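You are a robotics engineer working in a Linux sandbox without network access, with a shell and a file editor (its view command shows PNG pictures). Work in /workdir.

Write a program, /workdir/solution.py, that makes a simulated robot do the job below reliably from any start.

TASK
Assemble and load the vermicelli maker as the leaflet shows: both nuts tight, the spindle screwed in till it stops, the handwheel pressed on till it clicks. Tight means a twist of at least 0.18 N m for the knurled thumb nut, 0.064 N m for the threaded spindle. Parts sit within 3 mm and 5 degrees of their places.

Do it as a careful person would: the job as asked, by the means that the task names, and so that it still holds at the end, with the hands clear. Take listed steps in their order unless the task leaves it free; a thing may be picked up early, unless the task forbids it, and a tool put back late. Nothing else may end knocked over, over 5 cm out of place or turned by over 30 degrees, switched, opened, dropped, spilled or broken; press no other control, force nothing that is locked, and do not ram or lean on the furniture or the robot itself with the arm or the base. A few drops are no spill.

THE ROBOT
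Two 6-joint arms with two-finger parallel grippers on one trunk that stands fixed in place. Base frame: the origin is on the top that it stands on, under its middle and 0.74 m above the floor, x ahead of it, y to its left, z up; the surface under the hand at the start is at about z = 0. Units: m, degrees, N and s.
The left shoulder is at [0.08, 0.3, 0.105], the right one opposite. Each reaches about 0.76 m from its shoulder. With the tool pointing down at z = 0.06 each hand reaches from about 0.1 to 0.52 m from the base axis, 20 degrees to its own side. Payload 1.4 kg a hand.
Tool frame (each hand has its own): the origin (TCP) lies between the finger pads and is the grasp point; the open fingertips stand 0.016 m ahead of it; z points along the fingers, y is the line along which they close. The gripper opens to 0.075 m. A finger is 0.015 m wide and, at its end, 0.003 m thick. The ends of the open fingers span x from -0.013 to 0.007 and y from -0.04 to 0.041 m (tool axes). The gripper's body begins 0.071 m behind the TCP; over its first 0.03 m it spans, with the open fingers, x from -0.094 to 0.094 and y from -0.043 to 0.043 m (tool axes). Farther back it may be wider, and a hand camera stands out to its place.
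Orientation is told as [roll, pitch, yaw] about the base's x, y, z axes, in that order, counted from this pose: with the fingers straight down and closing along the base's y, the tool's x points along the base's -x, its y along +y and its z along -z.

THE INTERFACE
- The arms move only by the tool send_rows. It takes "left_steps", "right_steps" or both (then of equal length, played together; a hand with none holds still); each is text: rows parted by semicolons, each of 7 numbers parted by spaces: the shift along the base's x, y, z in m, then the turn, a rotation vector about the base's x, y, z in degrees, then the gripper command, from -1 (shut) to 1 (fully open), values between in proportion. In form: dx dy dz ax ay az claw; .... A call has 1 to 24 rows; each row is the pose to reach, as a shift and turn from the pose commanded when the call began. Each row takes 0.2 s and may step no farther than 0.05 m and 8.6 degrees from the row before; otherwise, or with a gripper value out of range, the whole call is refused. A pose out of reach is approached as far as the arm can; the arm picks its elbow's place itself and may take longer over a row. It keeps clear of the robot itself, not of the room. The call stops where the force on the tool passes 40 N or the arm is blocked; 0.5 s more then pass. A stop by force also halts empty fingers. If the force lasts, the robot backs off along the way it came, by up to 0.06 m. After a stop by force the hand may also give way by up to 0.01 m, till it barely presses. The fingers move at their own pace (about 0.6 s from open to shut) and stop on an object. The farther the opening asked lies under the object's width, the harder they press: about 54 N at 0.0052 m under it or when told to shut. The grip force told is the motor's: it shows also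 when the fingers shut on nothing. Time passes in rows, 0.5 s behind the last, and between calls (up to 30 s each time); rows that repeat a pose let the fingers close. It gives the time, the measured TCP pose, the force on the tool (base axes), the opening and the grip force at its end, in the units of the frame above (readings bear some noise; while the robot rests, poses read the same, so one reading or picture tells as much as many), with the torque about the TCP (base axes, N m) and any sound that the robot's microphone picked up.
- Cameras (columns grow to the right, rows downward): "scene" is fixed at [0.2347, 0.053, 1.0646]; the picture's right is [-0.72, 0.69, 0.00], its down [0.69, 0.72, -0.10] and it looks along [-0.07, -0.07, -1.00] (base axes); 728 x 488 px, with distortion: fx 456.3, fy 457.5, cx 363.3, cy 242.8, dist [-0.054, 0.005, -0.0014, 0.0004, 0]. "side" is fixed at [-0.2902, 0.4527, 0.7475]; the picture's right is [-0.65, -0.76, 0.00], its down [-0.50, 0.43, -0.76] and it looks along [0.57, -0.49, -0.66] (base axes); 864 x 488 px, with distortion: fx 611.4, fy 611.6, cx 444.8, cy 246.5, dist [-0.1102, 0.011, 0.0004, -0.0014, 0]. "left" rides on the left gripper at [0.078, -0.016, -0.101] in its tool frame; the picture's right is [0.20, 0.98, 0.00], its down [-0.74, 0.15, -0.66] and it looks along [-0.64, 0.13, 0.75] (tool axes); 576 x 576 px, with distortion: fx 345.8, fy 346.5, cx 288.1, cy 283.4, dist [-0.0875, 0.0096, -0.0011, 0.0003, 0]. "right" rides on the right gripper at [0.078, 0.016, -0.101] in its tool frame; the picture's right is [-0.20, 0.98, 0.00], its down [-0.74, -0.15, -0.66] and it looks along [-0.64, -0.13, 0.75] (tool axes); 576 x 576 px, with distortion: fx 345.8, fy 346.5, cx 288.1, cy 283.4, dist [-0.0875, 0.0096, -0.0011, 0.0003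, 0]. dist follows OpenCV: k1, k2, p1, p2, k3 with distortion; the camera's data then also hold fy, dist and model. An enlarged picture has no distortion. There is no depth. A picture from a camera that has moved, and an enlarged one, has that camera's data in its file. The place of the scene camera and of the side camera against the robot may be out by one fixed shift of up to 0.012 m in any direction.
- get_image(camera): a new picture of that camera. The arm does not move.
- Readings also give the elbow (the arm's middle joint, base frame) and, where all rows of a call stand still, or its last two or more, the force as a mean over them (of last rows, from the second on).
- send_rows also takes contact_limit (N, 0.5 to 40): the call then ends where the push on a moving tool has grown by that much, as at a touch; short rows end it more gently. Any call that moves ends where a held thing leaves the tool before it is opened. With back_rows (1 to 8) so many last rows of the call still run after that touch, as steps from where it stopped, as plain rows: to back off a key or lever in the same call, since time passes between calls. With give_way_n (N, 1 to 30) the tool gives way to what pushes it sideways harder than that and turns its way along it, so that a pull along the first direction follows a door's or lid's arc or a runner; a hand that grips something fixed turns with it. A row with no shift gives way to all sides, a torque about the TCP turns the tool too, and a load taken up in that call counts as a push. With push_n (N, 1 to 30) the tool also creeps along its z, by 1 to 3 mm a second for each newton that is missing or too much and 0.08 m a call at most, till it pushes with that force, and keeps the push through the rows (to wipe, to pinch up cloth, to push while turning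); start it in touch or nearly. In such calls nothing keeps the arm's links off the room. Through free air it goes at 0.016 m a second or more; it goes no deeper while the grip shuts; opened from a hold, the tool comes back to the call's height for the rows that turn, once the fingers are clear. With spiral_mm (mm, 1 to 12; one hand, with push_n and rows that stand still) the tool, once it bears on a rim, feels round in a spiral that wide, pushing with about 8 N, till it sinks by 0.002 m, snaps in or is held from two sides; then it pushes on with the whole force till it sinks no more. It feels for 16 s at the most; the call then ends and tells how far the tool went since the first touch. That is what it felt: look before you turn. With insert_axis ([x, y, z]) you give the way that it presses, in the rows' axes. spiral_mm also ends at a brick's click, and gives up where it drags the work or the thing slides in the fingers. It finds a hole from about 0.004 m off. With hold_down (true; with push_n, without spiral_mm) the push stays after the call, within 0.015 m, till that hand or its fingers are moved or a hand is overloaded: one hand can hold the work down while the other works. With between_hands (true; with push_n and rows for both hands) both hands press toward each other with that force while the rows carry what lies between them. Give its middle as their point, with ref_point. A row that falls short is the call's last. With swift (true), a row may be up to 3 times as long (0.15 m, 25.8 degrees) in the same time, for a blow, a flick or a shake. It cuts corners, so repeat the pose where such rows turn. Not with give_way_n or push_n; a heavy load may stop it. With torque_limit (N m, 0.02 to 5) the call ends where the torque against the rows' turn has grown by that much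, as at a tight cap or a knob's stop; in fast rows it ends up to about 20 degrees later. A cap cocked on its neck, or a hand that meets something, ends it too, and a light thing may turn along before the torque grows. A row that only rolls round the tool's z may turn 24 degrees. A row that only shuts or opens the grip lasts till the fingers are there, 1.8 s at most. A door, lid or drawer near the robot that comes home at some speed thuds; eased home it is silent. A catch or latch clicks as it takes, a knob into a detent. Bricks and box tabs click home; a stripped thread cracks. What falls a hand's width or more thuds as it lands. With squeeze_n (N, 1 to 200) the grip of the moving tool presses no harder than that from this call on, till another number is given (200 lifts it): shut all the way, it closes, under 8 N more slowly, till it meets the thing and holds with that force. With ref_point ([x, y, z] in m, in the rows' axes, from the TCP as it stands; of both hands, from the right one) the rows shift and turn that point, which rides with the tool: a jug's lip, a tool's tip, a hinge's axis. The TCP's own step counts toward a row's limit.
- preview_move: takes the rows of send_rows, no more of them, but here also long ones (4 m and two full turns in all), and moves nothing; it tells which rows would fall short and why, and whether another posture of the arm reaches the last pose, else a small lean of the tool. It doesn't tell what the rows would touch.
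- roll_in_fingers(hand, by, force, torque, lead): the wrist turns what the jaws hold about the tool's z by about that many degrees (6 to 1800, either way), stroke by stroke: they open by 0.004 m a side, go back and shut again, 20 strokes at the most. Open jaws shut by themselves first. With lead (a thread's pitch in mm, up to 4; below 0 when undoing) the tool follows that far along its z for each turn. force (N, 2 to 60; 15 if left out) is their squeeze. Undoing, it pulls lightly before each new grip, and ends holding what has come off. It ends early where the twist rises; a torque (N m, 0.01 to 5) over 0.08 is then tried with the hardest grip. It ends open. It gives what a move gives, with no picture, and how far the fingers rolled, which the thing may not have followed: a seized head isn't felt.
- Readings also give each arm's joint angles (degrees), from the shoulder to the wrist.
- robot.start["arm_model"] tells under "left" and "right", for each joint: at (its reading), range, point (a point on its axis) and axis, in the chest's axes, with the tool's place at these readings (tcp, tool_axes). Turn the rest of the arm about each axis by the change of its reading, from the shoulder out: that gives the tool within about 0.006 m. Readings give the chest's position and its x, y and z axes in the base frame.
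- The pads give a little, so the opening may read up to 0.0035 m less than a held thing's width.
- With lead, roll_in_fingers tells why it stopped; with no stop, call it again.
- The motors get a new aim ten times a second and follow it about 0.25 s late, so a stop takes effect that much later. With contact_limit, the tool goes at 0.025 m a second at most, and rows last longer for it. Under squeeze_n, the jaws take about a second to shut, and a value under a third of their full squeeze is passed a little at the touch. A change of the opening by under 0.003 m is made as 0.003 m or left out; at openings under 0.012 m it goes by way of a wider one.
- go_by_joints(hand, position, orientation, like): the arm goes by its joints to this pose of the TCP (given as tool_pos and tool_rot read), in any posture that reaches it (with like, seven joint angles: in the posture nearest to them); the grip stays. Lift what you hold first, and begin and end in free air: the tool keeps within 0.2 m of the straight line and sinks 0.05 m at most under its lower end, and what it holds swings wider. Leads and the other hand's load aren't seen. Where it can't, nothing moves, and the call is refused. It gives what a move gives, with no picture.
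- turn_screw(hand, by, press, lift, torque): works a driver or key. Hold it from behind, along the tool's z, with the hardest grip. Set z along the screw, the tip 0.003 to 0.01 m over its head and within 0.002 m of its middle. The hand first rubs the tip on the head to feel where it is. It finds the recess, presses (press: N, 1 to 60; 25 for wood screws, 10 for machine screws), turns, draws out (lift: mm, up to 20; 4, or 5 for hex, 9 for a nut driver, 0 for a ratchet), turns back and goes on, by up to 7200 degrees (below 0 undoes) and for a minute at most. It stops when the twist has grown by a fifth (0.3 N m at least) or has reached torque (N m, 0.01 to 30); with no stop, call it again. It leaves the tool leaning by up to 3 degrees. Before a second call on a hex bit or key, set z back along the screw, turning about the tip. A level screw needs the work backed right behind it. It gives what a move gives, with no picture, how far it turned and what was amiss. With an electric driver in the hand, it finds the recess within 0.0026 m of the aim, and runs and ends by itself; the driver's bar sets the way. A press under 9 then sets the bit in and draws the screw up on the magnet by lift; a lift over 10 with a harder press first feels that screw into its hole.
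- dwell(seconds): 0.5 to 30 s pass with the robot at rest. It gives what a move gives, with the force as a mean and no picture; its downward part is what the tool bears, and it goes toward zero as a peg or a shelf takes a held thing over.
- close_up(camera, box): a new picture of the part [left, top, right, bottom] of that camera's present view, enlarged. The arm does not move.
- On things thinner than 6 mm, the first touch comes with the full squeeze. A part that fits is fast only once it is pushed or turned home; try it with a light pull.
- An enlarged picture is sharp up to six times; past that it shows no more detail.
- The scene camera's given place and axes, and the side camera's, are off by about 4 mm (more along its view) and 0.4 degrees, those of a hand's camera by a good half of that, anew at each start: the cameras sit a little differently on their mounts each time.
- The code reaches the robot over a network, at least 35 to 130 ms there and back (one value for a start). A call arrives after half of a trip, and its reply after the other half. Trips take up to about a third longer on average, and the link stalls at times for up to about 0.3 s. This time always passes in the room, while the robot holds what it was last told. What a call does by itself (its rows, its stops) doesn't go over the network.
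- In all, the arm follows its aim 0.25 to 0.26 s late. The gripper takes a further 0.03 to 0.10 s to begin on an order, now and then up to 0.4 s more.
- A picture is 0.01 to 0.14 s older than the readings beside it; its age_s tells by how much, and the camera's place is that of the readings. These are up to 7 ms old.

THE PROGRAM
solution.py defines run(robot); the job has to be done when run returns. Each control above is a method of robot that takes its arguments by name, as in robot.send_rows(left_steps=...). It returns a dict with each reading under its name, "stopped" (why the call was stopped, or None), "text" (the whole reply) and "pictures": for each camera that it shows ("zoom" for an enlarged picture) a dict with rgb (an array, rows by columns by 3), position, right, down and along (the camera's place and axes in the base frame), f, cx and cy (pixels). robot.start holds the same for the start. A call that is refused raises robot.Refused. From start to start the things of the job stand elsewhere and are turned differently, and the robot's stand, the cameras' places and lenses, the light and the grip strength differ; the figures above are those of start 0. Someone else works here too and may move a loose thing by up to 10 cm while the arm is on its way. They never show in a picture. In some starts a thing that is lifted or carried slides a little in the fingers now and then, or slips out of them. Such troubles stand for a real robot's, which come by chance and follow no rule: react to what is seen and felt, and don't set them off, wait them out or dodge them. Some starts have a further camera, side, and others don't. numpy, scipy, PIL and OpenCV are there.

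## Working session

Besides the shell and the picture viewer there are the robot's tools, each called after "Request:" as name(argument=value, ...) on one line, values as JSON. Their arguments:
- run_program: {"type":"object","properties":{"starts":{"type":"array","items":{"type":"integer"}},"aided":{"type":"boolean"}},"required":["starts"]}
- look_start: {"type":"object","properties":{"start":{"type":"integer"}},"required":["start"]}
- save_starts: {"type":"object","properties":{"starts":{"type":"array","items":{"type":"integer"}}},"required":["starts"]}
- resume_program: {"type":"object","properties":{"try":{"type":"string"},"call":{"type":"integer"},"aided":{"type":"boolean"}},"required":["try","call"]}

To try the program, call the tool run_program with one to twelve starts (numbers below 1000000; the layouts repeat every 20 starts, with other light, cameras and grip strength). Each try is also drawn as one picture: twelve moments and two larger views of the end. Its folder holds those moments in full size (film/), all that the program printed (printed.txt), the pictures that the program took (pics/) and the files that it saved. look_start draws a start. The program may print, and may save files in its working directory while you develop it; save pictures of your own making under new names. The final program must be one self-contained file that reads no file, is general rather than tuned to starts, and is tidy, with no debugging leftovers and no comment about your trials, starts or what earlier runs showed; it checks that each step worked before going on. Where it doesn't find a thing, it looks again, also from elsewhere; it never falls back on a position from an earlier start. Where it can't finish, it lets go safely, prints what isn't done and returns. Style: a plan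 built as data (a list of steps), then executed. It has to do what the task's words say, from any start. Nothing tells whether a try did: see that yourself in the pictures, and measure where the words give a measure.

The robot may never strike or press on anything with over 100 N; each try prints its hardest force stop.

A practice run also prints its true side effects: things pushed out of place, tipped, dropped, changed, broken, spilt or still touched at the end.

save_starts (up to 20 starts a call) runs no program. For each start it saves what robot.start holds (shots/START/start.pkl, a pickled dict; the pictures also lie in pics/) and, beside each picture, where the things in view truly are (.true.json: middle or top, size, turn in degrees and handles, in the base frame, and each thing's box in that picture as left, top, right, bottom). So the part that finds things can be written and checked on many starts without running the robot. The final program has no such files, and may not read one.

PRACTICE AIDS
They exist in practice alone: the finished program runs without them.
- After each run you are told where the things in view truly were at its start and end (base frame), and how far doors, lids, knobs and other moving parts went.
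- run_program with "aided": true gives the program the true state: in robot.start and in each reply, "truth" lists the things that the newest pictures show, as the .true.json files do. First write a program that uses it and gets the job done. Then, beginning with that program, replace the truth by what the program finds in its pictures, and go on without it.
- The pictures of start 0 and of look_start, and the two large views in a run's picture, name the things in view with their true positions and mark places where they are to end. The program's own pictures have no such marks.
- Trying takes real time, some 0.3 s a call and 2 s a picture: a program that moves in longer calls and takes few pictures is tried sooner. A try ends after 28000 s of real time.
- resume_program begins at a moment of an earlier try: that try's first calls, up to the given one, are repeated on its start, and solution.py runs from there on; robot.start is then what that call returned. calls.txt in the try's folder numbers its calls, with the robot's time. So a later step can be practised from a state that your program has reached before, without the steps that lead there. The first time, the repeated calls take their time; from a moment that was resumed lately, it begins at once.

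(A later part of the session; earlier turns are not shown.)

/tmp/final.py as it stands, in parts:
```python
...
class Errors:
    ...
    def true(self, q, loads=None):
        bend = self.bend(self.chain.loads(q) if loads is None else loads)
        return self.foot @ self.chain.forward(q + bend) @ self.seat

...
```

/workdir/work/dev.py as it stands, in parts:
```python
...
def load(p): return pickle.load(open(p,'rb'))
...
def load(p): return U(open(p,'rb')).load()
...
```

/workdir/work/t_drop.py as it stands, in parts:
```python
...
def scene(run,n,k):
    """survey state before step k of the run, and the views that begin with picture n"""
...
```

Request:
run_program(starts=[141,142,129,135,139,127,130,136,120,123,125,161])

```text
start 141: the program ran to its end; ended at 1536 s after 633 calls; force stops 0; side effects: none; picture: runs/029_start141/film.png
truly, at the start (base frame, m): brass noodle die middle [0.378, 0.289, 0.015], turned 175.0 degrees; press barrel middle [0.262, 0.125, 0.042], turned -164.0 degrees; roll of rice dough middle [0.519, 0.248, 0.021], turned 83.0 degrees; press piston middle [0.33, 0.095, 0.02], turned -175.0 degrees; press crossbar middle [0.427, -0.376, 0.016], turned -178.0 degrees; knurled thumb nut middle [0.2, -0.177, 0.016], turned -38.0 degrees; knurled thumb nut middle [0.462, -0.177, 0.012], turned 146.0 degrees; threaded spindle middle [0.32, -0.35, 0.055], turned -90.0 degrees; press handwheel middle [0.324, -0.218, 0.021], turned 46.0 degrees; spindle board middle [0.325, -0.275, 0.019], turned -90.0 degrees; pink napkin middle [0.383, 0.398, 0.019], its own corners [[0.364, 0.342, 0.001], [0.277, 0.374, 0.017], [0.333, 0.443, 0.001], [0.509, 0.348, 0.006]], 26% lying open; barrel board middle [0.325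, 0.165, 0.004], turned -90.0 degrees; yellow t-shirt middle [0.391, -0.517, 0.032], its own corners (two of the hem, then the upper outer ends) [[0.289, -0.544, 0.002], [0.378, -0.559, 0.001], [0.464, -0.589, 0.003], [0.353, -0.424, 0.001]], the middle of its top edge [0.487, -0.483, 0.009], 23% lying open; vermicelli maker stand middle [0.26, -0.055, 0.082], turned -90.0 degrees; vermicelli maker leaflet middle [0.588, -0.055, 0.133], turned -90.0 degrees; upper tier board middle [0.525, -0.475, -0.191], turned -90.0 degrees
truly, at the end (base frame, m): brass noodle die middle [0.259, -0.055, 0.059], turned 53.0 degrees; press barrel middle [0.259, -0.054, 0.088], turned 166.0 degrees; roll of rice dough middle [0.257, -0.053, 0.083], turned -142.0 degrees; press piston middle [0.26, -0.054, 0.124], turned 154.0 degrees; press crossbar middle [0.259, -0.056, 0.149], turned -90.0 degrees; knurled thumb nut middle [0.26, -0.113, 0.159], turned -132.0 degrees; knurled thumb nut middle [0.26, 0.003, 0.159], turned -157.0 degrees; threaded spindle middle [0.259, -0.056, 0.183], turned -21.0 degrees; press handwheel middle [0.259, -0.056, 0.23], turned 84.0 degrees; pink napkin middle [0.383, 0.398, 0.019], its own corners [[0.364, 0.342, 0.001], [0.276, 0.372, 0.017], [0.333, 0.443, 0.001], [0.509, 0.348, 0.006]], 26% lying open; spindle board middle [0.324, -0.275, 0.019], turned -90.0 degrees; yellow t-shirt middle [0.391, -0.517, 0.032], its own corners (two of the hem, then the upper outer ends) [[0.289, -0.544, 0.002], [0.378, -0.559, 0.001], [0.464, -0.589, 0.003], [0.353, -0.424, 0.001]], the middle of its top edge [0.487, -0.483, 0.009], 23% lying open; barrel board middle [0.325, 0.165, 0.004], turned -90.0 degrees; vermicelli maker stand middle [0.26, -0.055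, 0.082], turned -90.0 degrees
truly, parts that move: red gift box left front ear turns from 90 (shut) to 0 (open) degrees: -0 at the start, -0 to -0 on the way, -0 at the end; red gift box left side turns from 90 (shut) to 0 (open) degrees: 0 at the start, 0 to 0 on the way, 0 at the end; red gift box left lid wing turns from 90 (shut) to 0 (open) degrees: 0 at the start, 0 to 0 on the way, 0 at the end; red gift box left back ear turns from 90 (shut) to 0 (open) degrees: 0 at the start, 0 to 0 on the way, 0 at the end

start 142: the program ran to its end; ended at 1530 s after 634 calls; force stops 0; side effects: none; picture: runs/029_start142/film.png
truly, at the start (base frame, m): brass noodle die middle [0.28, 0.064, 0.017], turned -122.0 degrees; press barrel middle [0.262, 0.239, 0.039], turned 67.0 degrees; roll of rice dough middle [0.518, 0.301, 0.021], turned -6.0 degrees; press piston middle [0.354, 0.157, 0.02], turned 12.0 degrees; press crossbar middle [0.465, -0.325, 0.024], turned -90.0 degrees; knurled thumb nut middle [0.272, -0.232, 0.016], turned -9.0 degrees; knurled thumb nut middle [0.284, -0.447, 0.009], turned 25.0 degrees; threaded spindle middle [0.37, -0.4, 0.055], turned -90.0 degrees; press handwheel middle [0.36, -0.267, 0.021], turned -90.0 degrees; pink napkin middle [0.433, 0.349, 0.02], its own corners [[0.414, 0.292, 0.001], [0.327, 0.323, 0.017], [0.383, 0.393, 0.001], [0.561, 0.311, 0.004]], 26% lying open; spindle board middle [0.375, -0.325, 0.019], turned -90.0 degrees; barrel board middle [0.375, 0.115, 0.004], turned -90.0 degrees; vermicelli maker stand middle [0.31, -0.105, 0.082], turned -90.0 degrees; yellow t-shirt middle [0.441, -0.567, 0.032], its own corners (two of the hem, then the upper outer ends) [[0.339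, -0.594, 0.002], [0.428, -0.609, 0.001], [0.514, -0.639, 0.003], [0.403, -0.474, 0.001]], the middle of its top edge [0.537, -0.533, 0.009], 23% lying open; vermicelli maker leaflet middle [0.628, -0.048, 0.133], turned -88.0 degrees
truly, at the end (base frame, m): brass noodle die middle [0.31, -0.104, 0.059], turned 172.0 degrees; press barrel middle [0.31, -0.103, 0.088], turned 37.0 degrees; roll of rice dough middle [0.31, -0.101, 0.083], turned -10.0 degrees; press piston middle [0.31, -0.103, 0.124], turned -18.0 degrees; press crossbar middle [0.309, -0.105, 0.149], turned 90.0 degrees; knurled thumb nut middle [0.31, -0.163, 0.159], turned -55.0 degrees; knurled thumb nut middle [0.31, -0.047, 0.159], turned 95.0 degrees; threaded spindle middle [0.309, -0.105, 0.183], turned -41.0 degrees; press handwheel middle [0.309, -0.105, 0.23], turned -51.0 degrees; spindle board middle [0.375, -0.324, 0.019], turned -90.0 degrees; pink napkin middle [0.433, 0.349, 0.02], its own corners [[0.414, 0.292, 0.001], [0.327, 0.323, 0.017], [0.383, 0.393, 0.001], [0.564, 0.311, 0.003]], 26% lying open; yellow t-shirt middle [0.441, -0.567, 0.032], its own corners (two of the hem, then the upper outer ends) [[0.339, -0.594, 0.002], [0.428, -0.609, 0.001], [0.514, -0.639, 0.003], [0.403, -0.474, 0.001]], the middle of its top edge [0.537, -0.533, 0.009], 23% lying open; barrel board middle [0.375, 0.115, 0.004], turned -90.0 degrees; vermicelli maker stand middle [0.31, -0.105, 0.082], turned -90.0 degrees

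start 129: the program ran to its end; ended at 1665 s after 705 calls; force stops 0; side effects: none; picture: runs/029_start129/film.png
truly, at the start (base frame, m): brass noodle die middle [0.335, 0.24, 0.017], turned -80.0 degrees; press barrel middle [0.423, 0.395, 0.039], turned 12.0 degrees; roll of rice dough middle [0.283, 0.437, 0.021], turned -3.0 degrees; press piston middle [0.513, 0.315, 0.017], turned 83.0 degrees; press crossbar middle [0.465, -0.175, 0.024], turned -90.0 degrees; knurled thumb nut middle [0.283, -0.118, 0.016], turned 162.0 degrees; knurled thumb nut middle [0.424, -0.238, 0.016], turned -178.0 degrees; threaded spindle middle [0.37, -0.25, 0.055], turned -90.0 degrees; press handwheel middle [0.371, -0.149, 0.021], turned 76.0 degrees; barrel board middle [0.375, 0.265, 0.004], turned -90.0 degrees; yellow t-shirt middle [0.441, -0.417, 0.032], its own corners (two of the hem, then the upper outer ends) [[0.339, -0.444, 0.002], [0.428, -0.459, 0.001], [0.514, -0.489, 0.003], [0.403, -0.324, 0.001]], the middle of its top edge [0.537, -0.383, 0.009], 23% lying open; spindle board middle [0.375, -0.175, 0.019], turned -90.0 degrees; pink napkin middle [0.433, 0.498, 0.019], its own corners [[0.414, 0.442, 0.001], [0.327, 0.474, 0.017], [0.383, 0.543, 0.001], [0.559, 0.448, 0.006]], 26% lying open; vermicelli maker stand middle [0.31, 0.045, 0.082], turned -90.0 degrees; vermicelli maker leaflet middle [0.625, 0.058, 0.133], turned -91.0 degrees
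truly, at the end (base frame, m): brass noodle die middle [0.309, 0.046, 0.059], turned -116.0 degrees; press barrel middle [0.309, 0.046, 0.088], turned -97.0 degrees; roll of rice dough middle [0.308, 0.047, 0.083], turned 49.0 degrees; press piston middle [0.309, 0.047, 0.124], turned 25.0 degrees; press crossbar middle [0.309, 0.044, 0.149], turned -90.0 degrees; knurled thumb nut middle [0.31, -0.013, 0.159], turned 163.0 degrees; knurled thumb nut middle [0.31, 0.103, 0.159], turned -169.0 degrees; threaded spindle middle [0.309, 0.044, 0.183], turned -50.0 degrees; press handwheel middle [0.309, 0.044, 0.23], turned 107.0 degrees; barrel board middle [0.375, 0.265, 0.004], turned -90.0 degrees; yellow t-shirt middle [0.441, -0.417, 0.032], its own corners (two of the hem, then the upper outer ends) [[0.339, -0.444, 0.002], [0.428, -0.459, 0.001], [0.514, -0.489, 0.003], [0.403, -0.324, 0.001]], the middle of its top edge [0.537, -0.383, 0.009], 23% lying open; pink napkin middle [0.433, 0.498, 0.019], its own corners [[0.414, 0.442, 0.001], [0.327, 0.474, 0.017], [0.383, 0.543, 0.001], [0.559, 0.448, 0.006]], 26% lying open; spindle board middle [0.375, -0.175, 0.019], turned -90.0 degrees; vermicelli maker stand middle [0.31, 0.045, 0.082], turned -90.0 degrees

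start 135: the program ran to its end; ended at 1604 s after 674 calls; force stops 0; side effects: none; picture: runs/029_start135/film.png
truly, at the start (base frame, m): brass noodle die middle [0.276, 0.175, 0.017], turned -18.0 degrees; press barrel middle [0.382, 0.306, 0.042], turned -9.0 degrees; roll of rice dough middle [0.49, 0.047, 0.021], turned -178.0 degrees; press piston middle [0.405, 0.209, 0.02], turned -166.0 degrees; press crossbar middle [0.452, -0.134, 0.019], turned 108.0 degrees; knurled thumb nut middle [0.298, -0.312, 0.016], turned -43.0 degrees; knurled thumb nut middle [0.236, -0.182, 0.011], turned 57.0 degrees; threaded spindle middle [0.373, -0.297, 0.055], turned -89.0 degrees; press handwheel middle [0.361, -0.164, 0.021], turned -89.0 degrees; spindle board middle [0.377, -0.222, 0.019], turned -89.0 degrees; barrel board middle [0.375, 0.215, 0.004], turned -90.0 degrees; pink napkin middle [0.433, 0.448, 0.019], its own corners [[0.414, 0.392, 0.001], [0.327, 0.424, 0.017], [0.383, 0.493, 0.001], [0.559, 0.398, 0.006]], 26% lying open; yellow t-shirt middle [0.441, -0.467, 0.032], its own corners (two of the hem, then the upper outer ends) [[0.339, -0.494, 0.002], [0.428, -0.509, 0.001], [0.514, -0.539, 0.003], [0.403, -0.374, 0.001]], the middle of its top edge [0.537, -0.433, 0.009], 23% lying open; vermicelli maker stand middle [0.31, -0.005, 0.082], turned -90.0 degrees; vermicelli maker leaflet middle [0.625, 0.008, 0.133], turned -91.0 degrees; upper tier board middle [0.575, -0.425, -0.191], turned -90.0 degrees
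truly, at the end (base frame, m): brass noodle die middle [0.31, -0.005, 0.059], turned -37.0 degrees; press barrel middle [0.309, -0.004, 0.088], turned -78.0 degrees; roll of rice dough middle [0.308, -0.003, 0.083], turned 119.0 degrees; press piston middle [0.31, -0.004, 0.124], turned 153.0 degrees; press crossbar middle [0.31, -0.006, 0.149], turned 90.0 degrees; knurled thumb nut middle [0.31, -0.063, 0.159], turned -8.0 degrees; knurled thumb nut middle [0.31, 0.053, 0.159], turned -160.0 degrees; threaded spindle middle [0.31, -0.006, 0.183], turned -40.0 degrees; press handwheel middle [0.31, -0.006, 0.23], turned -69.0 degrees; pink napkin middle [0.433, 0.448, 0.019], its own corners [[0.414, 0.392, 0.001], [0.327, 0.424, 0.017], [0.383, 0.493, 0.001], [0.559, 0.398, 0.006]], 26% lying open; barrel board middle [0.375, 0.215, 0.004], turned -90.0 degrees; yellow t-shirt middle [0.441, -0.467, 0.032], its own corners (two of the hem, then the upper outer ends) [[0.339, -0.494, 0.002], [0.428, -0.509, 0.001], [0.514, -0.539, 0.003], [0.403, -0.374, 0.001]], the middle of its top edge [0.537, -0.433, 0.009], 23% lying open; spindle board middle [0.376, -0.222, 0.019], turned -90.0 degrees
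truly, parts that move: red gift box left back ear turns from 90 (shut) to 0 (open) degrees: 0 at the start, 0 to 0 on the way, 0 at the end; red gift box left lid wing turns from 90 (shut) to 0 (open) degrees: 0 at the start, 0 to 0 on the way, 0 at the end

start 139: the program ran to its end; ended at 1556 s after 670 calls; force stops 0; side effects: none; picture: runs/029_start139/film.png
truly, at the start (base frame, m): brass noodle die middle [0.259, 0.359, 0.017], turned 44.0 degrees; press barrel middle [0.267, 0.277, 0.042], turned -81.0 degrees; roll of rice dough middle [0.445, 0.279, 0.037], turned 101.0 degrees; press piston middle [0.358, 0.364, 0.02], turned -76.0 degrees; press crossbar middle [0.471, -0.241, 0.016], turned -149.0 degrees; knurled thumb nut middle [0.455, -0.064, 0.016], turned 116.0 degrees; knurled thumb nut middle [0.28, -0.114, 0.016], turned 118.0 degrees; threaded spindle middle [0.37, -0.25, 0.055], turned -90.0 degrees; press handwheel middle [0.36, -0.117, 0.021], turned -90.0 degrees; barrel board middle [0.375, 0.265, 0.004], turned -90.0 degrees; yellow t-shirt middle [0.441, -0.417, 0.032], its own corners (two of the hem, then the upper outer ends) [[0.339, -0.444, 0.002], [0.428, -0.459, 0.001], [0.514, -0.489, 0.003], [0.403, -0.324, 0.001]], the middle of its top edge [0.537, -0.383, 0.009], 23% lying open; spindle board middle [0.375, -0.175, 0.019], turned -90.0 degrees; pink napkin middle [0.433, 0.498, 0.019], its own corners [[0.414, 0.442, 0.001], [0.327, 0.474, 0.017], [0.383, 0.543, 0.001], [0.559, 0.448, 0.006]], 26% lying open; vermicelli maker stand middle [0.31, 0.045, 0.082], turned -90.0 degrees; vermicelli maker leaflet middle [0.626, 0.06, 0.133], turned -91.0 degrees; red gift box left front ear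 middle [0.696, 0.207, -0.193], turned to -0.0 degrees (shut 90.0, open 0.0)
truly, at the end (base frame, m): brass noodle die middle [0.309, 0.046, 0.059], turned -14.0 degrees; press barrel middle [0.309, 0.046, 0.088], turned -140.0 degrees; roll of rice dough middle [0.308, 0.046, 0.083], turned 50.0 degrees; press piston middle [0.309, 0.047, 0.124], turned -136.0 degrees; press crossbar middle [0.309, 0.044, 0.149], turned -90.0 degrees; knurled thumb nut middle [0.31, 0.103, 0.159], turned 136.0 degrees; knurled thumb nut middle [0.31, -0.013, 0.159], turned 104.0 degrees; threaded spindle middle [0.309, 0.044, 0.183], turned -49.0 degrees; press handwheel middle [0.309, 0.044, 0.23], turned -104.0 degrees; barrel board middle [0.375, 0.265, 0.004], turned -90.0 degrees; pink napkin middle [0.433, 0.498, 0.019], its own corners [[0.414, 0.442, 0.001], [0.327, 0.474, 0.017], [0.383, 0.543, 0.001], [0.559, 0.448, 0.006]], 26% lying open; yellow t-shirt middle [0.441, -0.417, 0.032], its own corners (two of the hem, then the upper outer ends) [[0.339, -0.444, 0.002], [0.428, -0.459, 0.001], [0.514, -0.489, 0.003], [0.403, -0.324, 0.001]], the middle of its top edge [0.537, -0.383, 0.009], 23% lying open; vermicelli maker stand middle [0.31, 0.045, 0.082], turned -90.0 degrees; spindle board middle [0.373, -0.175, 0.019], turned -90.0 degrees
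truly, parts that move: red gift box left front ear turns from 90 (shut) to 0 (open) degrees: -0 at the start, -0 to -0 on the way, -0 at the end; red gift box left side turns from 90 (shut) to 0 (open) degrees: 0 at the start, 0 to 0 on the way, 0 at the end; red gift box left back ear turns from 90 (shut) to 0 (open) degrees: 0 at the start, 0 to 0 on the way, 0 at the end

start 127: the program ran to its end; ended at 1544 s after 646 calls; force stops 0; side effects: none; picture: runs/029_start127/film.png
truly, at the start (base frame, m): brass noodle die middle [0.374, 0.128, 0.017], turned 80.0 degrees; press barrel middle [0.229, 0.259, 0.039], turned -29.0 degrees; roll of rice dough middle [0.415, 0.314, 0.037], turned 109.0 degrees; press piston middle [0.396, 0.209, 0.02], turned -18.0 degrees; press crossbar middle [0.485, -0.316, 0.016], turned -2.0 degrees; knurled thumb nut middle [0.374, -0.224, 0.016], turned 124.0 degrees; knurled thumb nut middle [0.251, -0.162, 0.016], turned -88.0 degrees; threaded spindle middle [0.37, -0.3, 0.055], turned -90.0 degrees; press handwheel middle [0.381, -0.148, 0.021], turned -91.0 degrees; spindle board middle [0.375, -0.225, 0.019], turned -90.0 degrees; barrel board middle [0.375, 0.215, 0.004], turned -90.0 degrees; pink napkin middle [0.433, 0.448, 0.019], its own corners [[0.414, 0.392, 0.001], [0.327, 0.424, 0.017], [0.383, 0.493, 0.001], [0.559, 0.398, 0.006]], 26% lying open; yellow t-shirt middle [0.441, -0.467, 0.032], its own corners (two of the hem, then the upper outer ends) [[0.339, -0.494, 0.002], [0.428, -0.509, 0.001], [0.514, -0.539, 0.003], [0.403, -0.374, 0.001]], the middle of its top edge [0.537, -0.433, 0.009], 23% lying open; vermicelli maker stand middle [0.31, -0.005, 0.082], turned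 -90.0 degrees; vermicelli maker leaflet middle [0.626, 0.021, 0.133], turned -92.0 degrees
truly, at the end (base frame, m): brass noodle die middle [0.31, -0.005, 0.059], turned 62.0 degrees; press barrel middle [0.309, -0.004, 0.088], turned -121.0 degrees; roll of rice dough middle [0.308, -0.003, 0.083], turned 58.0 degrees; press piston middle [0.308, -0.003, 0.124], turned -59.0 degrees; press crossbar middle [0.309, -0.005, 0.149], turned 90.0 degrees; knurled thumb nut middle [0.31, 0.053, 0.159], turned 153.0 degrees; knurled thumb nut middle [0.31, -0.063, 0.159], turned -105.0 degrees; threaded spindle middle [0.309, -0.005, 0.183], turned -41.0 degrees; press handwheel middle [0.309, -0.005, 0.23], turned -71.0 degrees; barrel board middle [0.375, 0.215, 0.004], turned -90.0 degrees; pink napkin middle [0.433, 0.448, 0.019], its own corners [[0.414, 0.392, 0.001], [0.327, 0.424, 0.017], [0.383, 0.493, 0.001], [0.559, 0.398, 0.006]], 26% lying open; yellow t-shirt middle [0.441, -0.467, 0.032], its own corners (two of the hem, then the upper outer ends) [[0.339, -0.494, 0.002], [0.428, -0.509, 0.001], [0.514, -0.539, 0.003], [0.403, -0.374, 0.001]], the middle of its top edge [0.537, -0.433, 0.009], 23% lying open; spindle board middle [0.374, -0.225, 0.019], turned -90.0 degrees; vermicelli maker stand middle [0.31, -0.005, 0.082], turned -90.0 degrees

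start 130: the program ran to its end; ended at 1453 s after 630 calls; force stops 0; side effects: none; picture: runs/029_start130/film.png
truly, at the start (base frame, m): brass noodle die middle [0.462, 0.02, 0.017], turned -44.0 degrees; press barrel middle [0.264, 0.159, 0.042], turned 75.0 degrees; roll of rice dough middle [0.389, 0.159, 0.037], turned 149.0 degrees; press piston middle [0.455, 0.098, 0.02], turned 5.0 degrees; press crossbar middle [0.51, -0.378, 0.015], turned 11.0 degrees; knurled thumb nut middle [0.507, -0.241, 0.012], turned -105.0 degrees; knurled thumb nut middle [0.271, -0.231, 0.016], turned 135.0 degrees; threaded spindle middle [0.368, -0.398, 0.055], turned -89.0 degrees; press handwheel middle [0.34, -0.321, 0.021], turned -88.0 degrees; pink napkin middle [0.433, 0.348, 0.019], its own corners [[0.414, 0.292, 0.001], [0.327, 0.324, 0.017], [0.383, 0.393, 0.001], [0.559, 0.298, 0.006]], 26% lying open; spindle board middle [0.371, -0.323, 0.019], turned -89.0 degrees; barrel board middle [0.375, 0.115, 0.004], turned -90.0 degrees; vermicelli maker stand middle [0.31, -0.105, 0.082], turned -90.0 degrees; vermicelli maker leaflet middle [0.633, -0.124, 0.133], turned -90.0 degrees; yellow t-shirt middle [0.441, -0.567, 0.032], its own corners (two of the hem, then the upper outer ends) [[0.339, -0.594, 0.002], [0.428, -0.609, 0.001], [0.514, -0.639, 0.003], [0.403, -0.474, 0.001]], the middle of its top edge [0.537, -0.533, 0.009], 23% lying open; nursery tray middle [0.255, -0.435, -0.187], turned -90.0 degrees
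truly, at the end (base frame, m): brass noodle die middle [0.309, -0.104, 0.059], turned -75.0 degrees; press barrel middle [0.309, -0.103, 0.088], turned 36.0 degrees; roll of rice dough middle [0.31, -0.102, 0.083], turned 111.0 degrees; press piston middle [0.309, -0.103, 0.124], turned -25.0 degrees; press crossbar middle [0.31, -0.104, 0.149], turned 90.0 degrees; knurled thumb nut middle [0.31, -0.047, 0.159], turned -78.0 degrees; knurled thumb nut middle [0.31, -0.163, 0.159], turned 81.0 degrees; threaded spindle middle [0.31, -0.104, 0.183], turned -38.0 degrees; press handwheel middle [0.31, -0.104, 0.23], turned -49.0 degrees; pink napkin middle [0.433, 0.348, 0.019], its own corners [[0.414, 0.292, 0.001], [0.327, 0.324, 0.017], [0.383, 0.393, 0.001], [0.559, 0.298, 0.006]], 26% lying open; spindle board middle [0.371, -0.323, 0.019], turned -89.0 degrees; yellow t-shirt middle [0.441, -0.567, 0.032], its own corners (two of the hem, then the upper outer ends) [[0.339, -0.594, 0.002], [0.428, -0.609, 0.001], [0.514, -0.639, 0.003], [0.403, -0.474, 0.001]], the middle of its top edge [0.537, -0.533, 0.009], 23% lying open; barrel board middle [0.375, 0.115, 0.004], turned -90.0 degrees; vermicelli maker stand middle [0.31, -0.105, 0.082], turned -90.0 degrees

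start 136: the program ran to its end; ended at 1717 s after 752 calls; force stops 0; side effects: none; picture: runs/029_start136/film.png
truly, at the start (base frame, m): brass noodle die middle [0.298, 0.339, 0.015], turned -123.0 degrees; press barrel middle [0.355, 0.24, 0.042], turned -172.0 degrees; roll of rice dough middle [0.407, 0.312, 0.037], turned 14.0 degrees; press piston middle [0.502, 0.241, 0.02], turned -15.0 degrees; press crossbar middle [0.48, -0.289, 0.016], turned 4.0 degrees; knurled thumb nut middle [0.318, -0.325, 0.016], turned 67.0 degrees; knurled thumb nut middle [0.479, -0.102, 0.011], turned -56.0 degrees; threaded spindle middle [0.37, -0.3, 0.055], turned -90.0 degrees; press handwheel middle [0.381, -0.187, 0.021], turned 44.0 degrees; spindle board middle [0.375, -0.225, 0.019], turned -90.0 degrees; barrel board middle [0.375, 0.215, 0.004], turned -90.0 degrees; pink napkin middle [0.433, 0.448, 0.019], its own corners [[0.414, 0.392, 0.001], [0.327, 0.424, 0.017], [0.383, 0.493, 0.001], [0.559, 0.398, 0.006]], 26% lying open; yellow t-shirt middle [0.441, -0.467, 0.032], its own corners (two of the hem, then the upper outer ends) [[0.339, -0.494, 0.002], [0.428, -0.509, 0.001], [0.514, -0.539, 0.003], [0.403, -0.374, 0.001]], the middle of its top edge [0.537, -0.433, 0.009], 23% lying open; vermicelli maker stand middle [0.31, -0.005, 0.082], turned -90.0 degrees; vermicelli maker leaflet middle [0.638, -0.005, 0.133], turned -90.0 degrees
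truly, at the end (base frame, m): brass noodle die middle [0.309, -0.005, 0.059], turned 128.0 degrees; press barrel middle [0.308, -0.005, 0.088], turned 121.0 degrees; roll of rice dough middle [0.309, -0.004, 0.083], turned -39.0 degrees; press piston middle [0.309, -0.005, 0.124], turned -54.0 degrees; press crossbar middle [0.31, -0.004, 0.149], turned 90.0 degrees; knurled thumb nut middle [0.31, -0.063, 0.159], turned 58.0 degrees; knurled thumb nut middle [0.31, 0.053, 0.159], turned -121.0 degrees; threaded spindle middle [0.31, -0.004, 0.183], turned -40.0 degrees; press handwheel middle [0.31, -0.004, 0.23], turned 72.0 degrees; barrel board middle [0.375, 0.215, 0.004], turned -90.0 degrees; pink napkin middle [0.433, 0.448, 0.019], its own corners [[0.414, 0.392, 0.001], [0.327, 0.424, 0.017], [0.383, 0.493, 0.001], [0.559, 0.398, 0.006]], 26% lying open; yellow t-shirt middle [0.441, -0.468, 0.032], its own corners (two of the hem, then the upper outer ends) [[0.339, -0.495, 0.002], [0.428, -0.509, 0.001], [0.514, -0.539, 0.003], [0.403, -0.374, 0.001]], the middle of its top edge [0.537, -0.433, 0.009], 23% lying open; spindle board middle [0.374, -0.225, 0.019], turned -90.0 degrees

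start 120: the program ran to its end; ended at 1581 s after 656 calls; force stops 0; side effects: none; picture: runs/029_start120/film.png
truly, at the start (base frame, m): brass noodle die middle [0.139, 0.166, 0.016], turned 49.0 degrees; press barrel middle [0.401, 0.183, 0.042], turned 113.0 degrees; roll of rice dough middle [0.308, 0.203, 0.037], turned 88.0 degrees; press piston middle [0.385, 0.047, 0.02], turned 135.0 degrees; press crossbar middle [0.373, -0.268, 0.022], turned 59.0 degrees; knurled thumb nut middle [0.176, -0.351, 0.016], turned -153.0 degrees; knurled thumb nut middle [0.379, -0.375, 0.016], turned 40.0 degrees; threaded spindle middle [0.27, -0.4, 0.055], turned -90.0 degrees; press handwheel middle [0.26, -0.267, 0.021], turned -90.0 degrees; pink napkin middle [0.333, 0.348, 0.019], its own corners [[0.314, 0.292, 0.001], [0.227, 0.324, 0.017], [0.283, 0.393, 0.001], [0.459, 0.298, 0.006]], 26% lying open; spindle board middle [0.275, -0.325, 0.019], turned -90.0 degrees; vermicelli maker leaflet middle [0.538, -0.105, 0.133], turned -90.0 degrees; barrel board middle [0.275, 0.115, 0.004], turned -90.0 degrees; vermicelli maker stand middle [0.21, -0.105, 0.082], turned -90.0 degrees; yellow t-shirt middle [0.341, -0.567, 0.032], its own corners (two of the hem, then the upper outer ends) [[0.239, -0.594, 0.002], [0.328, -0.609, 0.001], [0.414, -0.639, 0.003], [0.303, -0.474, 0.001]], the middle of its top edge [0.437, -0.533, 0.009], 23% lying open
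truly, at the end (base frame, m): brass noodle die middle [0.21, -0.104, 0.059], turned 110.0 degrees; press barrel middle [0.21, -0.103, 0.088], turned 50.0 degrees; roll of rice dough middle [0.209, -0.103, 0.083], turned 36.0 degrees; press piston middle [0.21, -0.103, 0.124], turned 96.0 degrees; press crossbar middle [0.209, -0.105, 0.149], turned 90.0 degrees; knurled thumb nut middle [0.21, -0.163, 0.159], turned -63.0 degrees; knurled thumb nut middle [0.21, -0.047, 0.159], turned 172.0 degrees; threaded spindle middle [0.209, -0.105, 0.183], turned -12.0 degrees; press handwheel middle [0.209, -0.105, 0.23], turned -109.0 degrees; pink napkin middle [0.333, 0.348, 0.019], its own corners [[0.314, 0.292, 0.001], [0.227, 0.324, 0.017], [0.283, 0.393, 0.001], [0.459, 0.298, 0.006]], 26% lying open; spindle board middle [0.274, -0.325, 0.019], turned -90.0 degrees; yellow t-shirt middle [0.341, -0.567, 0.032], its own corners (two of the hem, then the upper outer ends) [[0.239, -0.594, 0.002], [0.328, -0.609, 0.001], [0.414, -0.639, 0.003], [0.303, -0.474, 0.001]], the middle of its top edge [0.437, -0.533, 0.009], 23% lying open; barrel board middle [0.275, 0.115, 0.004], turned -90.0 degrees; vermicelli maker stand middle [0.21, -0.105, 0.082], turned -90.0 degrees

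start 123: the program ran to its end; ended at 1510 s after 667 calls; force stops 0; side effects: none; picture: runs/029_start123/film.png
truly, at the start (base frame, m): brass noodle die middle [0.344, 0.108, 0.017], turned -27.0 degrees; press barrel middle [0.225, 0.245, 0.038], turned 2.0 degrees; roll of rice dough middle [0.48, 0.273, 0.037], turned -100.0 degrees; press piston middle [0.494, 0.036, 0.016], turned -50.0 degrees; press crossbar middle [0.465, -0.275, 0.024], turned -90.0 degrees; knurled thumb nut middle [0.422, -0.317, 0.016], turned -98.0 degrees; knurled thumb nut middle [0.316, -0.372, 0.016], turned 153.0 degrees; threaded spindle middle [0.37, -0.35, 0.055], turned -90.0 degrees; press handwheel middle [0.382, -0.232, 0.021], turned 116.0 degrees; spindle board middle [0.375, -0.275, 0.019], turned -90.0 degrees; pink napkin middle [0.433, 0.398, 0.019], its own corners [[0.414, 0.342, 0.001], [0.327, 0.374, 0.017], [0.383, 0.443, 0.001], [0.559, 0.348, 0.006]], 26% lying open; barrel board middle [0.375, 0.163, 0.004], turned -91.0 degrees; yellow t-shirt middle [0.441, -0.517, 0.032], its own corners (two of the hem, then the upper outer ends) [[0.339, -0.544, 0.002], [0.428, -0.559, 0.001], [0.514, -0.589, 0.003], [0.403, -0.424, 0.001]], the middle of its top edge [0.537, -0.483, 0.009], 23% lying open; vermicelli maker stand middle [0.31, -0.055, 0.082], turned -90.0 degrees; vermicelli maker leaflet middle [0.638, -0.055, 0.133], turned -90.0 degrees; lower tier board middle [0.575, 0.365, -0.191], turned -90.0 degrees
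truly, at the end (base frame, m): brass noodle die middle [0.31, -0.055, 0.059], turned -65.0 degrees; press barrel middle [0.309, -0.055, 0.088], turned -85.0 degrees; roll of rice dough middle [0.309, -0.056, 0.083], turned -149.0 degrees; press piston middle [0.309, -0.055, 0.124], turned -79.0 degrees; press crossbar middle [0.31, -0.055, 0.149], turned -90.0 degrees; knurled thumb nut middle [0.311, 0.003, 0.159], turned -77.0 degrees; knurled thumb nut middle [0.31, -0.113, 0.159], turned -180.0 degrees; threaded spindle middle [0.31, -0.055, 0.183], turned -32.0 degrees; press handwheel middle [0.31, -0.055, 0.23], turned 147.0 degrees; pink napkin middle [0.433, 0.398, 0.019], its own corners [[0.414, 0.342, 0.001], [0.327, 0.374, 0.017], [0.383, 0.443, 0.001], [0.559, 0.348, 0.006]], 26% lying open; spindle board middle [0.374, -0.275, 0.019], turned -90.0 degrees; barrel board middle [0.375, 0.163, 0.004], turned -91.0 degrees; yellow t-shirt middle [0.441, -0.517, 0.032], its own corners (two of the hem, then the upper outer ends) [[0.339, -0.544, 0.002], [0.428, -0.559, 0.001], [0.514, -0.589, 0.003], [0.403, -0.424, 0.001]], the middle of its top edge [0.537, -0.483, 0.009], 23% lying open; vermicelli maker stand middle [0.31, -0.055, 0.082], turned -90.0 degrees
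truly, parts that move: red gift box lid flap turns from 90 (shut) to 0 (open) degrees: 0 at the start, 0 to 0 on the way, 0 at the end; red gift box lid turns from 90 (shut) to 0 (open) degrees: -0 at the start, -0 to -0 on the way, -0 at the end; red gift box inner wall turns from 90 (shut) to 0 (open) degrees: -0 at the start, -0 to -0 on the way, -0 at the end; red gift box front wall turns from 90 (shut) to 0 (open) degrees: -0 at the start, -0 to -0 on the way, -0 at the end; red gift box back wall turns from 90 (shut) to 0 (open) degrees: -0 at the start, -0 to -0 on the way, -0 at the end

start 125: the program ran to its end; ended at 1591 s after 673 calls; force stops 0; side effects: none; picture: runs/029_start125/film.png
truly, at the start (base frame, m): brass noodle die middle [0.52, 0.179, 0.015], turned -16.0 degrees; press barrel middle [0.266, 0.185, 0.042], turned -32.0 degrees; roll of rice dough middle [0.42, 0.192, 0.037], turned 92.0 degrees; press piston middle [0.265, 0.029, 0.02], turned -128.0 degrees; press crossbar middle [0.465, -0.325, 0.024], turned -90.0 degrees; knurled thumb nut middle [0.285, -0.227, 0.016], turned -118.0 degrees; knurled thumb nut middle [0.285, -0.4, 0.016], turned -90.0 degrees; threaded spindle middle [0.37, -0.4, 0.055], turned -90.0 degrees; press handwheel middle [0.36, -0.267, 0.021], turned -90.0 degrees; pink napkin middle [0.433, 0.348, 0.019], its own corners [[0.414, 0.292, 0.001], [0.327, 0.324, 0.017], [0.383, 0.393, 0.001], [0.559, 0.298, 0.006]], 26% lying open; spindle board middle [0.375, -0.325, 0.019], turned -90.0 degrees; barrel board middle [0.381, 0.115, 0.004], turned -87.0 degrees; vermicelli maker stand middle [0.31, -0.105, 0.082], turned -90.0 degrees; yellow t-shirt middle [0.441,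 -0.567, 0.032], its own corners (two of the hem, then the upper outer ends) [[0.339, -0.594, 0.002], [0.428, -0.609, 0.001], [0.514, -0.639, 0.003], [0.403, -0.474, 0.001]], the middle of its top edge [0.537, -0.533, 0.009], 23% lying open; vermicelli maker leaflet middle [0.638, -0.105, 0.133], turned -90.0 degrees
truly, at the end (base frame, m): brass noodle die middle [0.31, -0.104, 0.059], turned -81.0 degrees; press barrel middle [0.31, -0.103, 0.088], turned -80.0 degrees; roll of rice dough middle [0.311, -0.105, 0.083], turned 37.0 degrees; press piston middle [0.31, -0.102, 0.124], turned -129.0 degrees; press crossbar middle [0.309, -0.104, 0.149], turned 90.0 degrees; knurled thumb nut middle [0.31, -0.047, 0.159], turned -172.0 degrees; knurled thumb nut middle [0.31, -0.163, 0.159], turned -9.0 degrees; threaded spindle middle [0.309, -0.104, 0.183], turned -40.0 degrees; press handwheel middle [0.309, -0.104, 0.23], turned -41.0 degrees; pink napkin middle [0.433, 0.348, 0.019], its own corners [[0.414, 0.292, 0.001], [0.327, 0.324, 0.017], [0.383, 0.393, 0.001], [0.559, 0.298, 0.006]], 26% lying open; spindle board middle [0.374, -0.325, 0.019], turned -90.0 degrees; yellow t-shirt middle [0.441, -0.567, 0.032], its own corners (two of the hem, then the upper outer ends) [[0.339, -0.594, 0.002], [0.428, -0.609, 0.001], [0.514, -0.639, 0.003], [0.403, -0.474, 0.001]], the middle of its top edge [0.537, -0.533, 0.009], 23% lying open; barrel board middle [0.381, 0.115, 0.004], turned -87.0 degrees; vermicelli maker stand middle [0.31, -0.105, 0.082], turned -90.0 degrees

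start 161: the program ran to its end; ended at 1586 s after 661 calls; force stops 0; side effects: none; picture: runs/029_start161/film.png
truly, at the start (base frame, m): brass noodle die middle [0.378, 0.289, 0.015], turned 175.0 degrees; press barrel middle [0.262, 0.125, 0.042], turned -164.0 degrees; roll of rice dough middle [0.519, 0.248, 0.021], turned 83.0 degrees; press piston middle [0.33, 0.095, 0.02], turned -175.0 degrees; press crossbar middle [0.427, -0.376, 0.016], turned -178.0 degrees; knurled thumb nut middle [0.2, -0.177, 0.016], turned -38.0 degrees; knurled thumb nut middle [0.462, -0.177, 0.012], turned 146.0 degrees; threaded spindle middle [0.32, -0.35, 0.055], turned -90.0 degrees; press handwheel middle [0.324, -0.218, 0.021], turned 46.0 degrees; spindle board middle [0.325, -0.275, 0.019], turned -90.0 degrees; pink napkin middle [0.383, 0.398, 0.019], its own corners [[0.364, 0.342, 0.001], [0.277, 0.374, 0.017], [0.333, 0.443, 0.001], [0.509, 0.348, 0.006]], 26% lying open; barrel board middle [0.325, 0.165, 0.004], turned -90.0 degrees; yellow t-shirt middle [0.391, -0.517, 0.032], its own corners (two of the hem, then the upper outer ends) [[0.289, -0.544, 0.002], [0.378, -0.559, 0.001], [0.464, -0.589, 0.003], [0.353, -0.424, 0.001]], the middle of its top edge [0.487, -0.483, 0.009], 23% lying open; vermicelli maker stand middle [0.26, -0.055, 0.082], turned -90.0 degrees; vermicelli maker leaflet middle [0.588, -0.055, 0.133], turned -90.0 degrees
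truly, at the end (base frame, m): brass noodle die middle [0.26, -0.055, 0.059], turned -162.0 degrees; press barrel middle [0.26, -0.055, 0.088], turned 167.0 degrees; roll of rice dough middle [0.259, -0.054, 0.083], turned -144.0 degrees; press piston middle [0.26, -0.054, 0.124], turned 154.0 degrees; press crossbar middle [0.26, -0.054, 0.149], turned -90.0 degrees; knurled thumb nut middle [0.26, -0.113, 0.159], turned 13.0 degrees; knurled thumb nut middle [0.261, 0.003, 0.159], turned -157.0 degrees; threaded spindle middle [0.26, -0.054, 0.183], turned -21.0 degrees; press handwheel middle [0.26, -0.054, 0.23], turned 85.0 degrees; pink napkin middle [0.383, 0.398, 0.019], its own corners [[0.364, 0.342, 0.001], [0.277, 0.374, 0.017], [0.333, 0.443, 0.001], [0.509, 0.348, 0.006]], 26% lying open; spindle board middle [0.324, -0.275, 0.019], turned -90.0 degrees; yellow t-shirt middle [0.391, -0.517, 0.032], its own corners (two of the hem, then the upper outer ends) [[0.289, -0.544, 0.002], [0.378, -0.559, 0.001], [0.464, -0.589, 0.003], [0.353, -0.424, 0.001]], the middle of its top edge [0.487, -0.483, 0.009], 23% lying open; barrel board middle [0.325, 0.165, 0.004], turned -90.0 degrees; vermicelli maker stand middle [0.26, -0.055, 0.082], turned -90.0 degrees
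```

```bash
cd /workdir; rm -rf /tmp/work_bak_029; mkdir /tmp/work_bak_029; cp work/p[0-9]*_* /tmp/work_bak_029/; for d in runs/029_*; do echo "== $d"; grep -E "TROUBLE|Traceback|tightened|stopped|assembled|robot:" $d/log.txt | cut -c1-170; done
```

```text
== runs/029_start120
[405 916s]   tightened 0.35 0.543
[498 1175s]   tightened 0.35 0.473
[591 1424s]   tightened 0.234 0.287
[646 1561s]   robot: heard: snap
the vermicelli maker is assembled and loaded
== runs/029_start123
[71 119s] TROUBLE it is not where it was
[440 902s]   tightened 0.35 0.43
[524 1134s]   tightened 0.35 0.287
[620 1398s]   tightened 0.234 0.25
[657 1490s]   robot: heard: snap
the vermicelli maker is assembled and loaded
== runs/029_start125
[123 236s]   robot: stopped in row 5 (left hand): the held thing left the tool; the commanded pose is now the measured one
lay the barrel: the left arm was stopped: stopped in row 5 (left hand): the held thing left the tool; the commanded pose is now the measured one
[123 236s] TROUBLE the left arm was stopped: stopped in row 5 (left hand): the held thing left the tool; the commanded pose is now the measured one
[435 946s]   tightened 0.35 0.393
[528 1211s]   tightened 0.35 0.39
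[621 1466s]   tightened 0.234 0.287
[663 1571s]   robot: heard: snap
the vermicelli maker is assembled and loaded
== runs/029_start127
[399 886s]   tightened 0.35 0.39
[490 1140s]   tightened 0.35 0.35
[599 1436s]   tightened 0.234 0.183
[636 1524s]   robot: heard: snap
the vermicelli maker is assembled and loaded
== runs/029_start129
[208 447s]   robot: left hand out of reach, approached as far as the arm can: row 11 (row 11: the arm can't take that pose from this posture; short by 0.015 m and 6.0 deg
lay the piston: the left arm was stopped: out of reach
[208 447s] TROUBLE the left arm was stopped: out of reach
[408 902s]   tightened 0.35 0.457
[439 982s] TROUBLE the right hand can't reach that far
[560 1296s]   tightened 0.35 0.383
[658 1559s]   tightened 0.234 0.253
[694 1644s]   robot: heard: snap
the vermicelli maker is assembled and loaded
== runs/029_start130
[392 837s]   tightened 0.35 0.487
[483 1095s]   tightened 0.35 0.487
[580 1344s]   tightened 0.234 0.22
[620 1434s]   robot: heard: snap
the vermicelli maker is assembled and loaded
== runs/029_start135
[219 472s] TROUBLE it is not where it was
[431 938s]   tightened 0.35 0.45
[525 1211s]   tightened 0.35 0.463
[624 1481s]   tightened 0.234 0.267
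[664 1584s]   robot: heard: snap
the vermicelli maker is assembled and loaded
== runs/029_start136
[81 157s]   robot: heard: thud | stopped in row 21 (left hand): the held thing left the tool; the commanded pose is now the measured one
lay the die: the left arm was stopped: stopped in row 21 (left hand): the held thing left the tool; the commanded pose is now the measured one
[81 157s] TROUBLE the left arm was stopped: stopped in row 21 (left hand): the held thing left the tool; the commanded pose is now the measured one
[464 962s]   robot: stopped in row 19 (right hand): the held thing left the tool; the commanded pose is now the measured one
screw the right nut: the right arm was stopped: stopped in row 19 (right hand): the held thing left the tool; the commanded pose is now the measured one
[464 962s] TROUBLE the right arm was stopped: stopped in row 19 (right hand): the held thing left the tool; the commanded pose is now the measured one
[510 1056s]   tightened 0.35 0.54
[606 1337s]   tightened 0.35 0.367
[701 1596s]   tightened 0.234 0.26
[742 1697s]   robot: heard: snap
the vermicelli maker is assembled and loaded
== runs/029_start139
[396 864s]   tightened 0.35 0.437
[490 1135s]   tightened 0.35 0.283
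[587 1404s]   tightened 0.234 0.207
[592 1417s] TROUBLE it is not where it was
[660 1536s]   robot: heard: snap
the vermicelli maker is assembled and loaded
== runs/029_start141
[399 906s]   tightened 0.35 0.377
[492 1171s]   tightened 0.35 0.463
[587 1430s]   tightened 0.234 0.31
[623 1517s]   robot: heard: snap
the vermicelli maker is assembled and loaded
== runs/029_start142
[96 185s] TROUBLE the left hand can't reach that far
[401 905s]   tightened 0.35 0.51
[491 1156s]   tightened 0.35 0.273
[584 1412s]   tightened 0.234 0.253
[624 1511s]   robot: heard: snap
the vermicelli maker is assembled and loaded
== runs/029_start161
[419 944s]   tightened 0.35 0.42
[511 1205s]   tightened 0.35 0.417
[609 1471s]   tightened 0.234 0.237
[651 1568s]   robot: heard: snap
the vermicelli maker is assembled and loaded
```

```bash
cd /workdir; ls runs/029_start142 | head -40; ls runs/029_start142/film; ls shots | head -3; ls shots/0 shots/0/pics; python3 -c "
import json,glob
d=json.load(open(glob.glob('shots/0/pics/*scene.true.json')[0]))
print(json.dumps(d)[:2500])"
```

```text
before_0.pkl
before_1.pkl
before_10.pkl
before_11.pkl
before_2.pkl
before_3.pkl
before_4.pkl
before_5.pkl
before_6.pkl
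before_7.pkl
before_8.pkl
before_9.pkl
calls.txt
film
film.png
fits
log.txt
pics
printed.txt
solution.py
00_0s.png
01_48s.png
02_99s.png
03_161s.png
04_218s.png
05_353s.png
06_495s.png
07_775s.png
08_907s.png
09_1063s.png
10_1316s.png
11_1530s.png
0
1
10
shots/0:
pics
start.pkl

shots/0/pics:
000_left.json
000_left.png
000_left.true.json
000_right.json
000_right.png
000_right.true.json
000_scene.json
000_scene.png
000_scene.true.json
000_side.json
000_side.png
000_side.true.json
{"time_s": 0.0, "things": [{"name": "brass noodle die", "centre": [0.139, 0.166, 0.016], "size": [0.057, 0.057, 0.018], "yaw": 49.0, "tilt": 15, "foot_top_z": [-0.003, 0.035], "box": [416, 281, 443, 307]}, {"name": "press barrel", "centre": [0.401, 0.183, 0.042], "size": [0.05, 0.05, 0.068], "yaw": 113.0, "tilt": 0, "foot_top_z": [0.008, 0.076], "box": [339, 369, 362, 400]}, {"name": "roll of rice dough", "centre": [0.308, 0.203, 0.037], "size": [0.042, 0.042, 0.058], "yaw": 88.0, "tilt": 0, "foot_top_z": [0.008, 0.066], "box": [378, 349, 398, 372]}, {"name": "press piston", "centre": [0.385, 0.047, 0.02], "size": [0.043, 0.043, 0.023], "yaw": 135.0, "tilt": 0, "foot_top_z": [0.008, 0.031], "box": [305, 322, 324, 342]}, {"name": "press crossbar", "centre": [0.373, -0.268, 0.022], "size": [0.15, 0.028, 0.016], "yaw": 59.0, "tilt": 6, "foot_top_z": [0.007, 0.037], "box": [211, 194, 238, 261]}, {"name": "knurled thumb nut", "centre": [0.176, -0.351, 0.016], "size": [0.028, 0.028, 0.016], "yaw": -153.0, "tilt": 0, "foot_top_z": [0.008, 0.024], "box": [257, 138, 269, 151]}, {"name": "knurled thumb nut", "centre": [0.379, -0.375, 0.016], "size": [0.028, 0.028, 0.016], "yaw": 40.0, "tilt": 0, "foot_top_z": [0.008, 0.024], "box": [185, 190, 198, 203]}, {"name": "threaded spindle", "centre": [0.27, -0.4,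 0.055], "size": [0.026, 0.026, 0.094], "yaw": -90.0, "tilt": 0, "foot_top_z": [0.008, 0.102], "box": [204, 144, 220, 157]}, {"name": "press handwheel", "centre": [0.26, -0.267, 0.021], "size": [0.084, 0.084, 0.026], "yaw": -90.0, "tilt": 0, "foot_top_z": [0.008, 0.034], "box": [243, 177, 280, 213]}, {"name": "pink napkin", "centre": [0.333, 0.348, 0.019], "corners": [[0.291, 0.406, 0.001], [0.24, 0.302, 0.01], [0.459, 0.298, 0.006], [0.452, 0.376, 0.009]], "top_z": 0.062, "own_corners": [[0.314, 0.292, 0.001], [0.227, 0.324, 0.017], [0.283, 0.393, 0.001], [0.459, 0.298, 0.006]], "lies_open": 0.26, "box": [368, 369, 454, 450]}, {"name": "spindle board", "centre": [0.275, -0.325, 0.019], "size": [0.225, 0.26, 0.038], "yaw": -90.0, "tilt": 0, "foot_top_z": [0.0, 0.038], "box": [169, 136, 314, 254]}, {"name": "vermicelli maker leaflet", "centre": [0.538, -0.105, 0.133], "size": [0.42, 0.193, 0.265], "yaw": -90.0, "tilt": 0, "foot_top_z": [0.0, 0.265], "box": [74, 236, 314, 458]}, {"name": "barrel board", "centre": [0.275, 0.115, 0.004], "size": [0.225, 0.26, 0.008], "yaw": -90.0, "tilt": 0, "foot_top_z": [0.0, 0.008], "box": [296, 244, 445, 395]}, {"name": "vermicelli 
```

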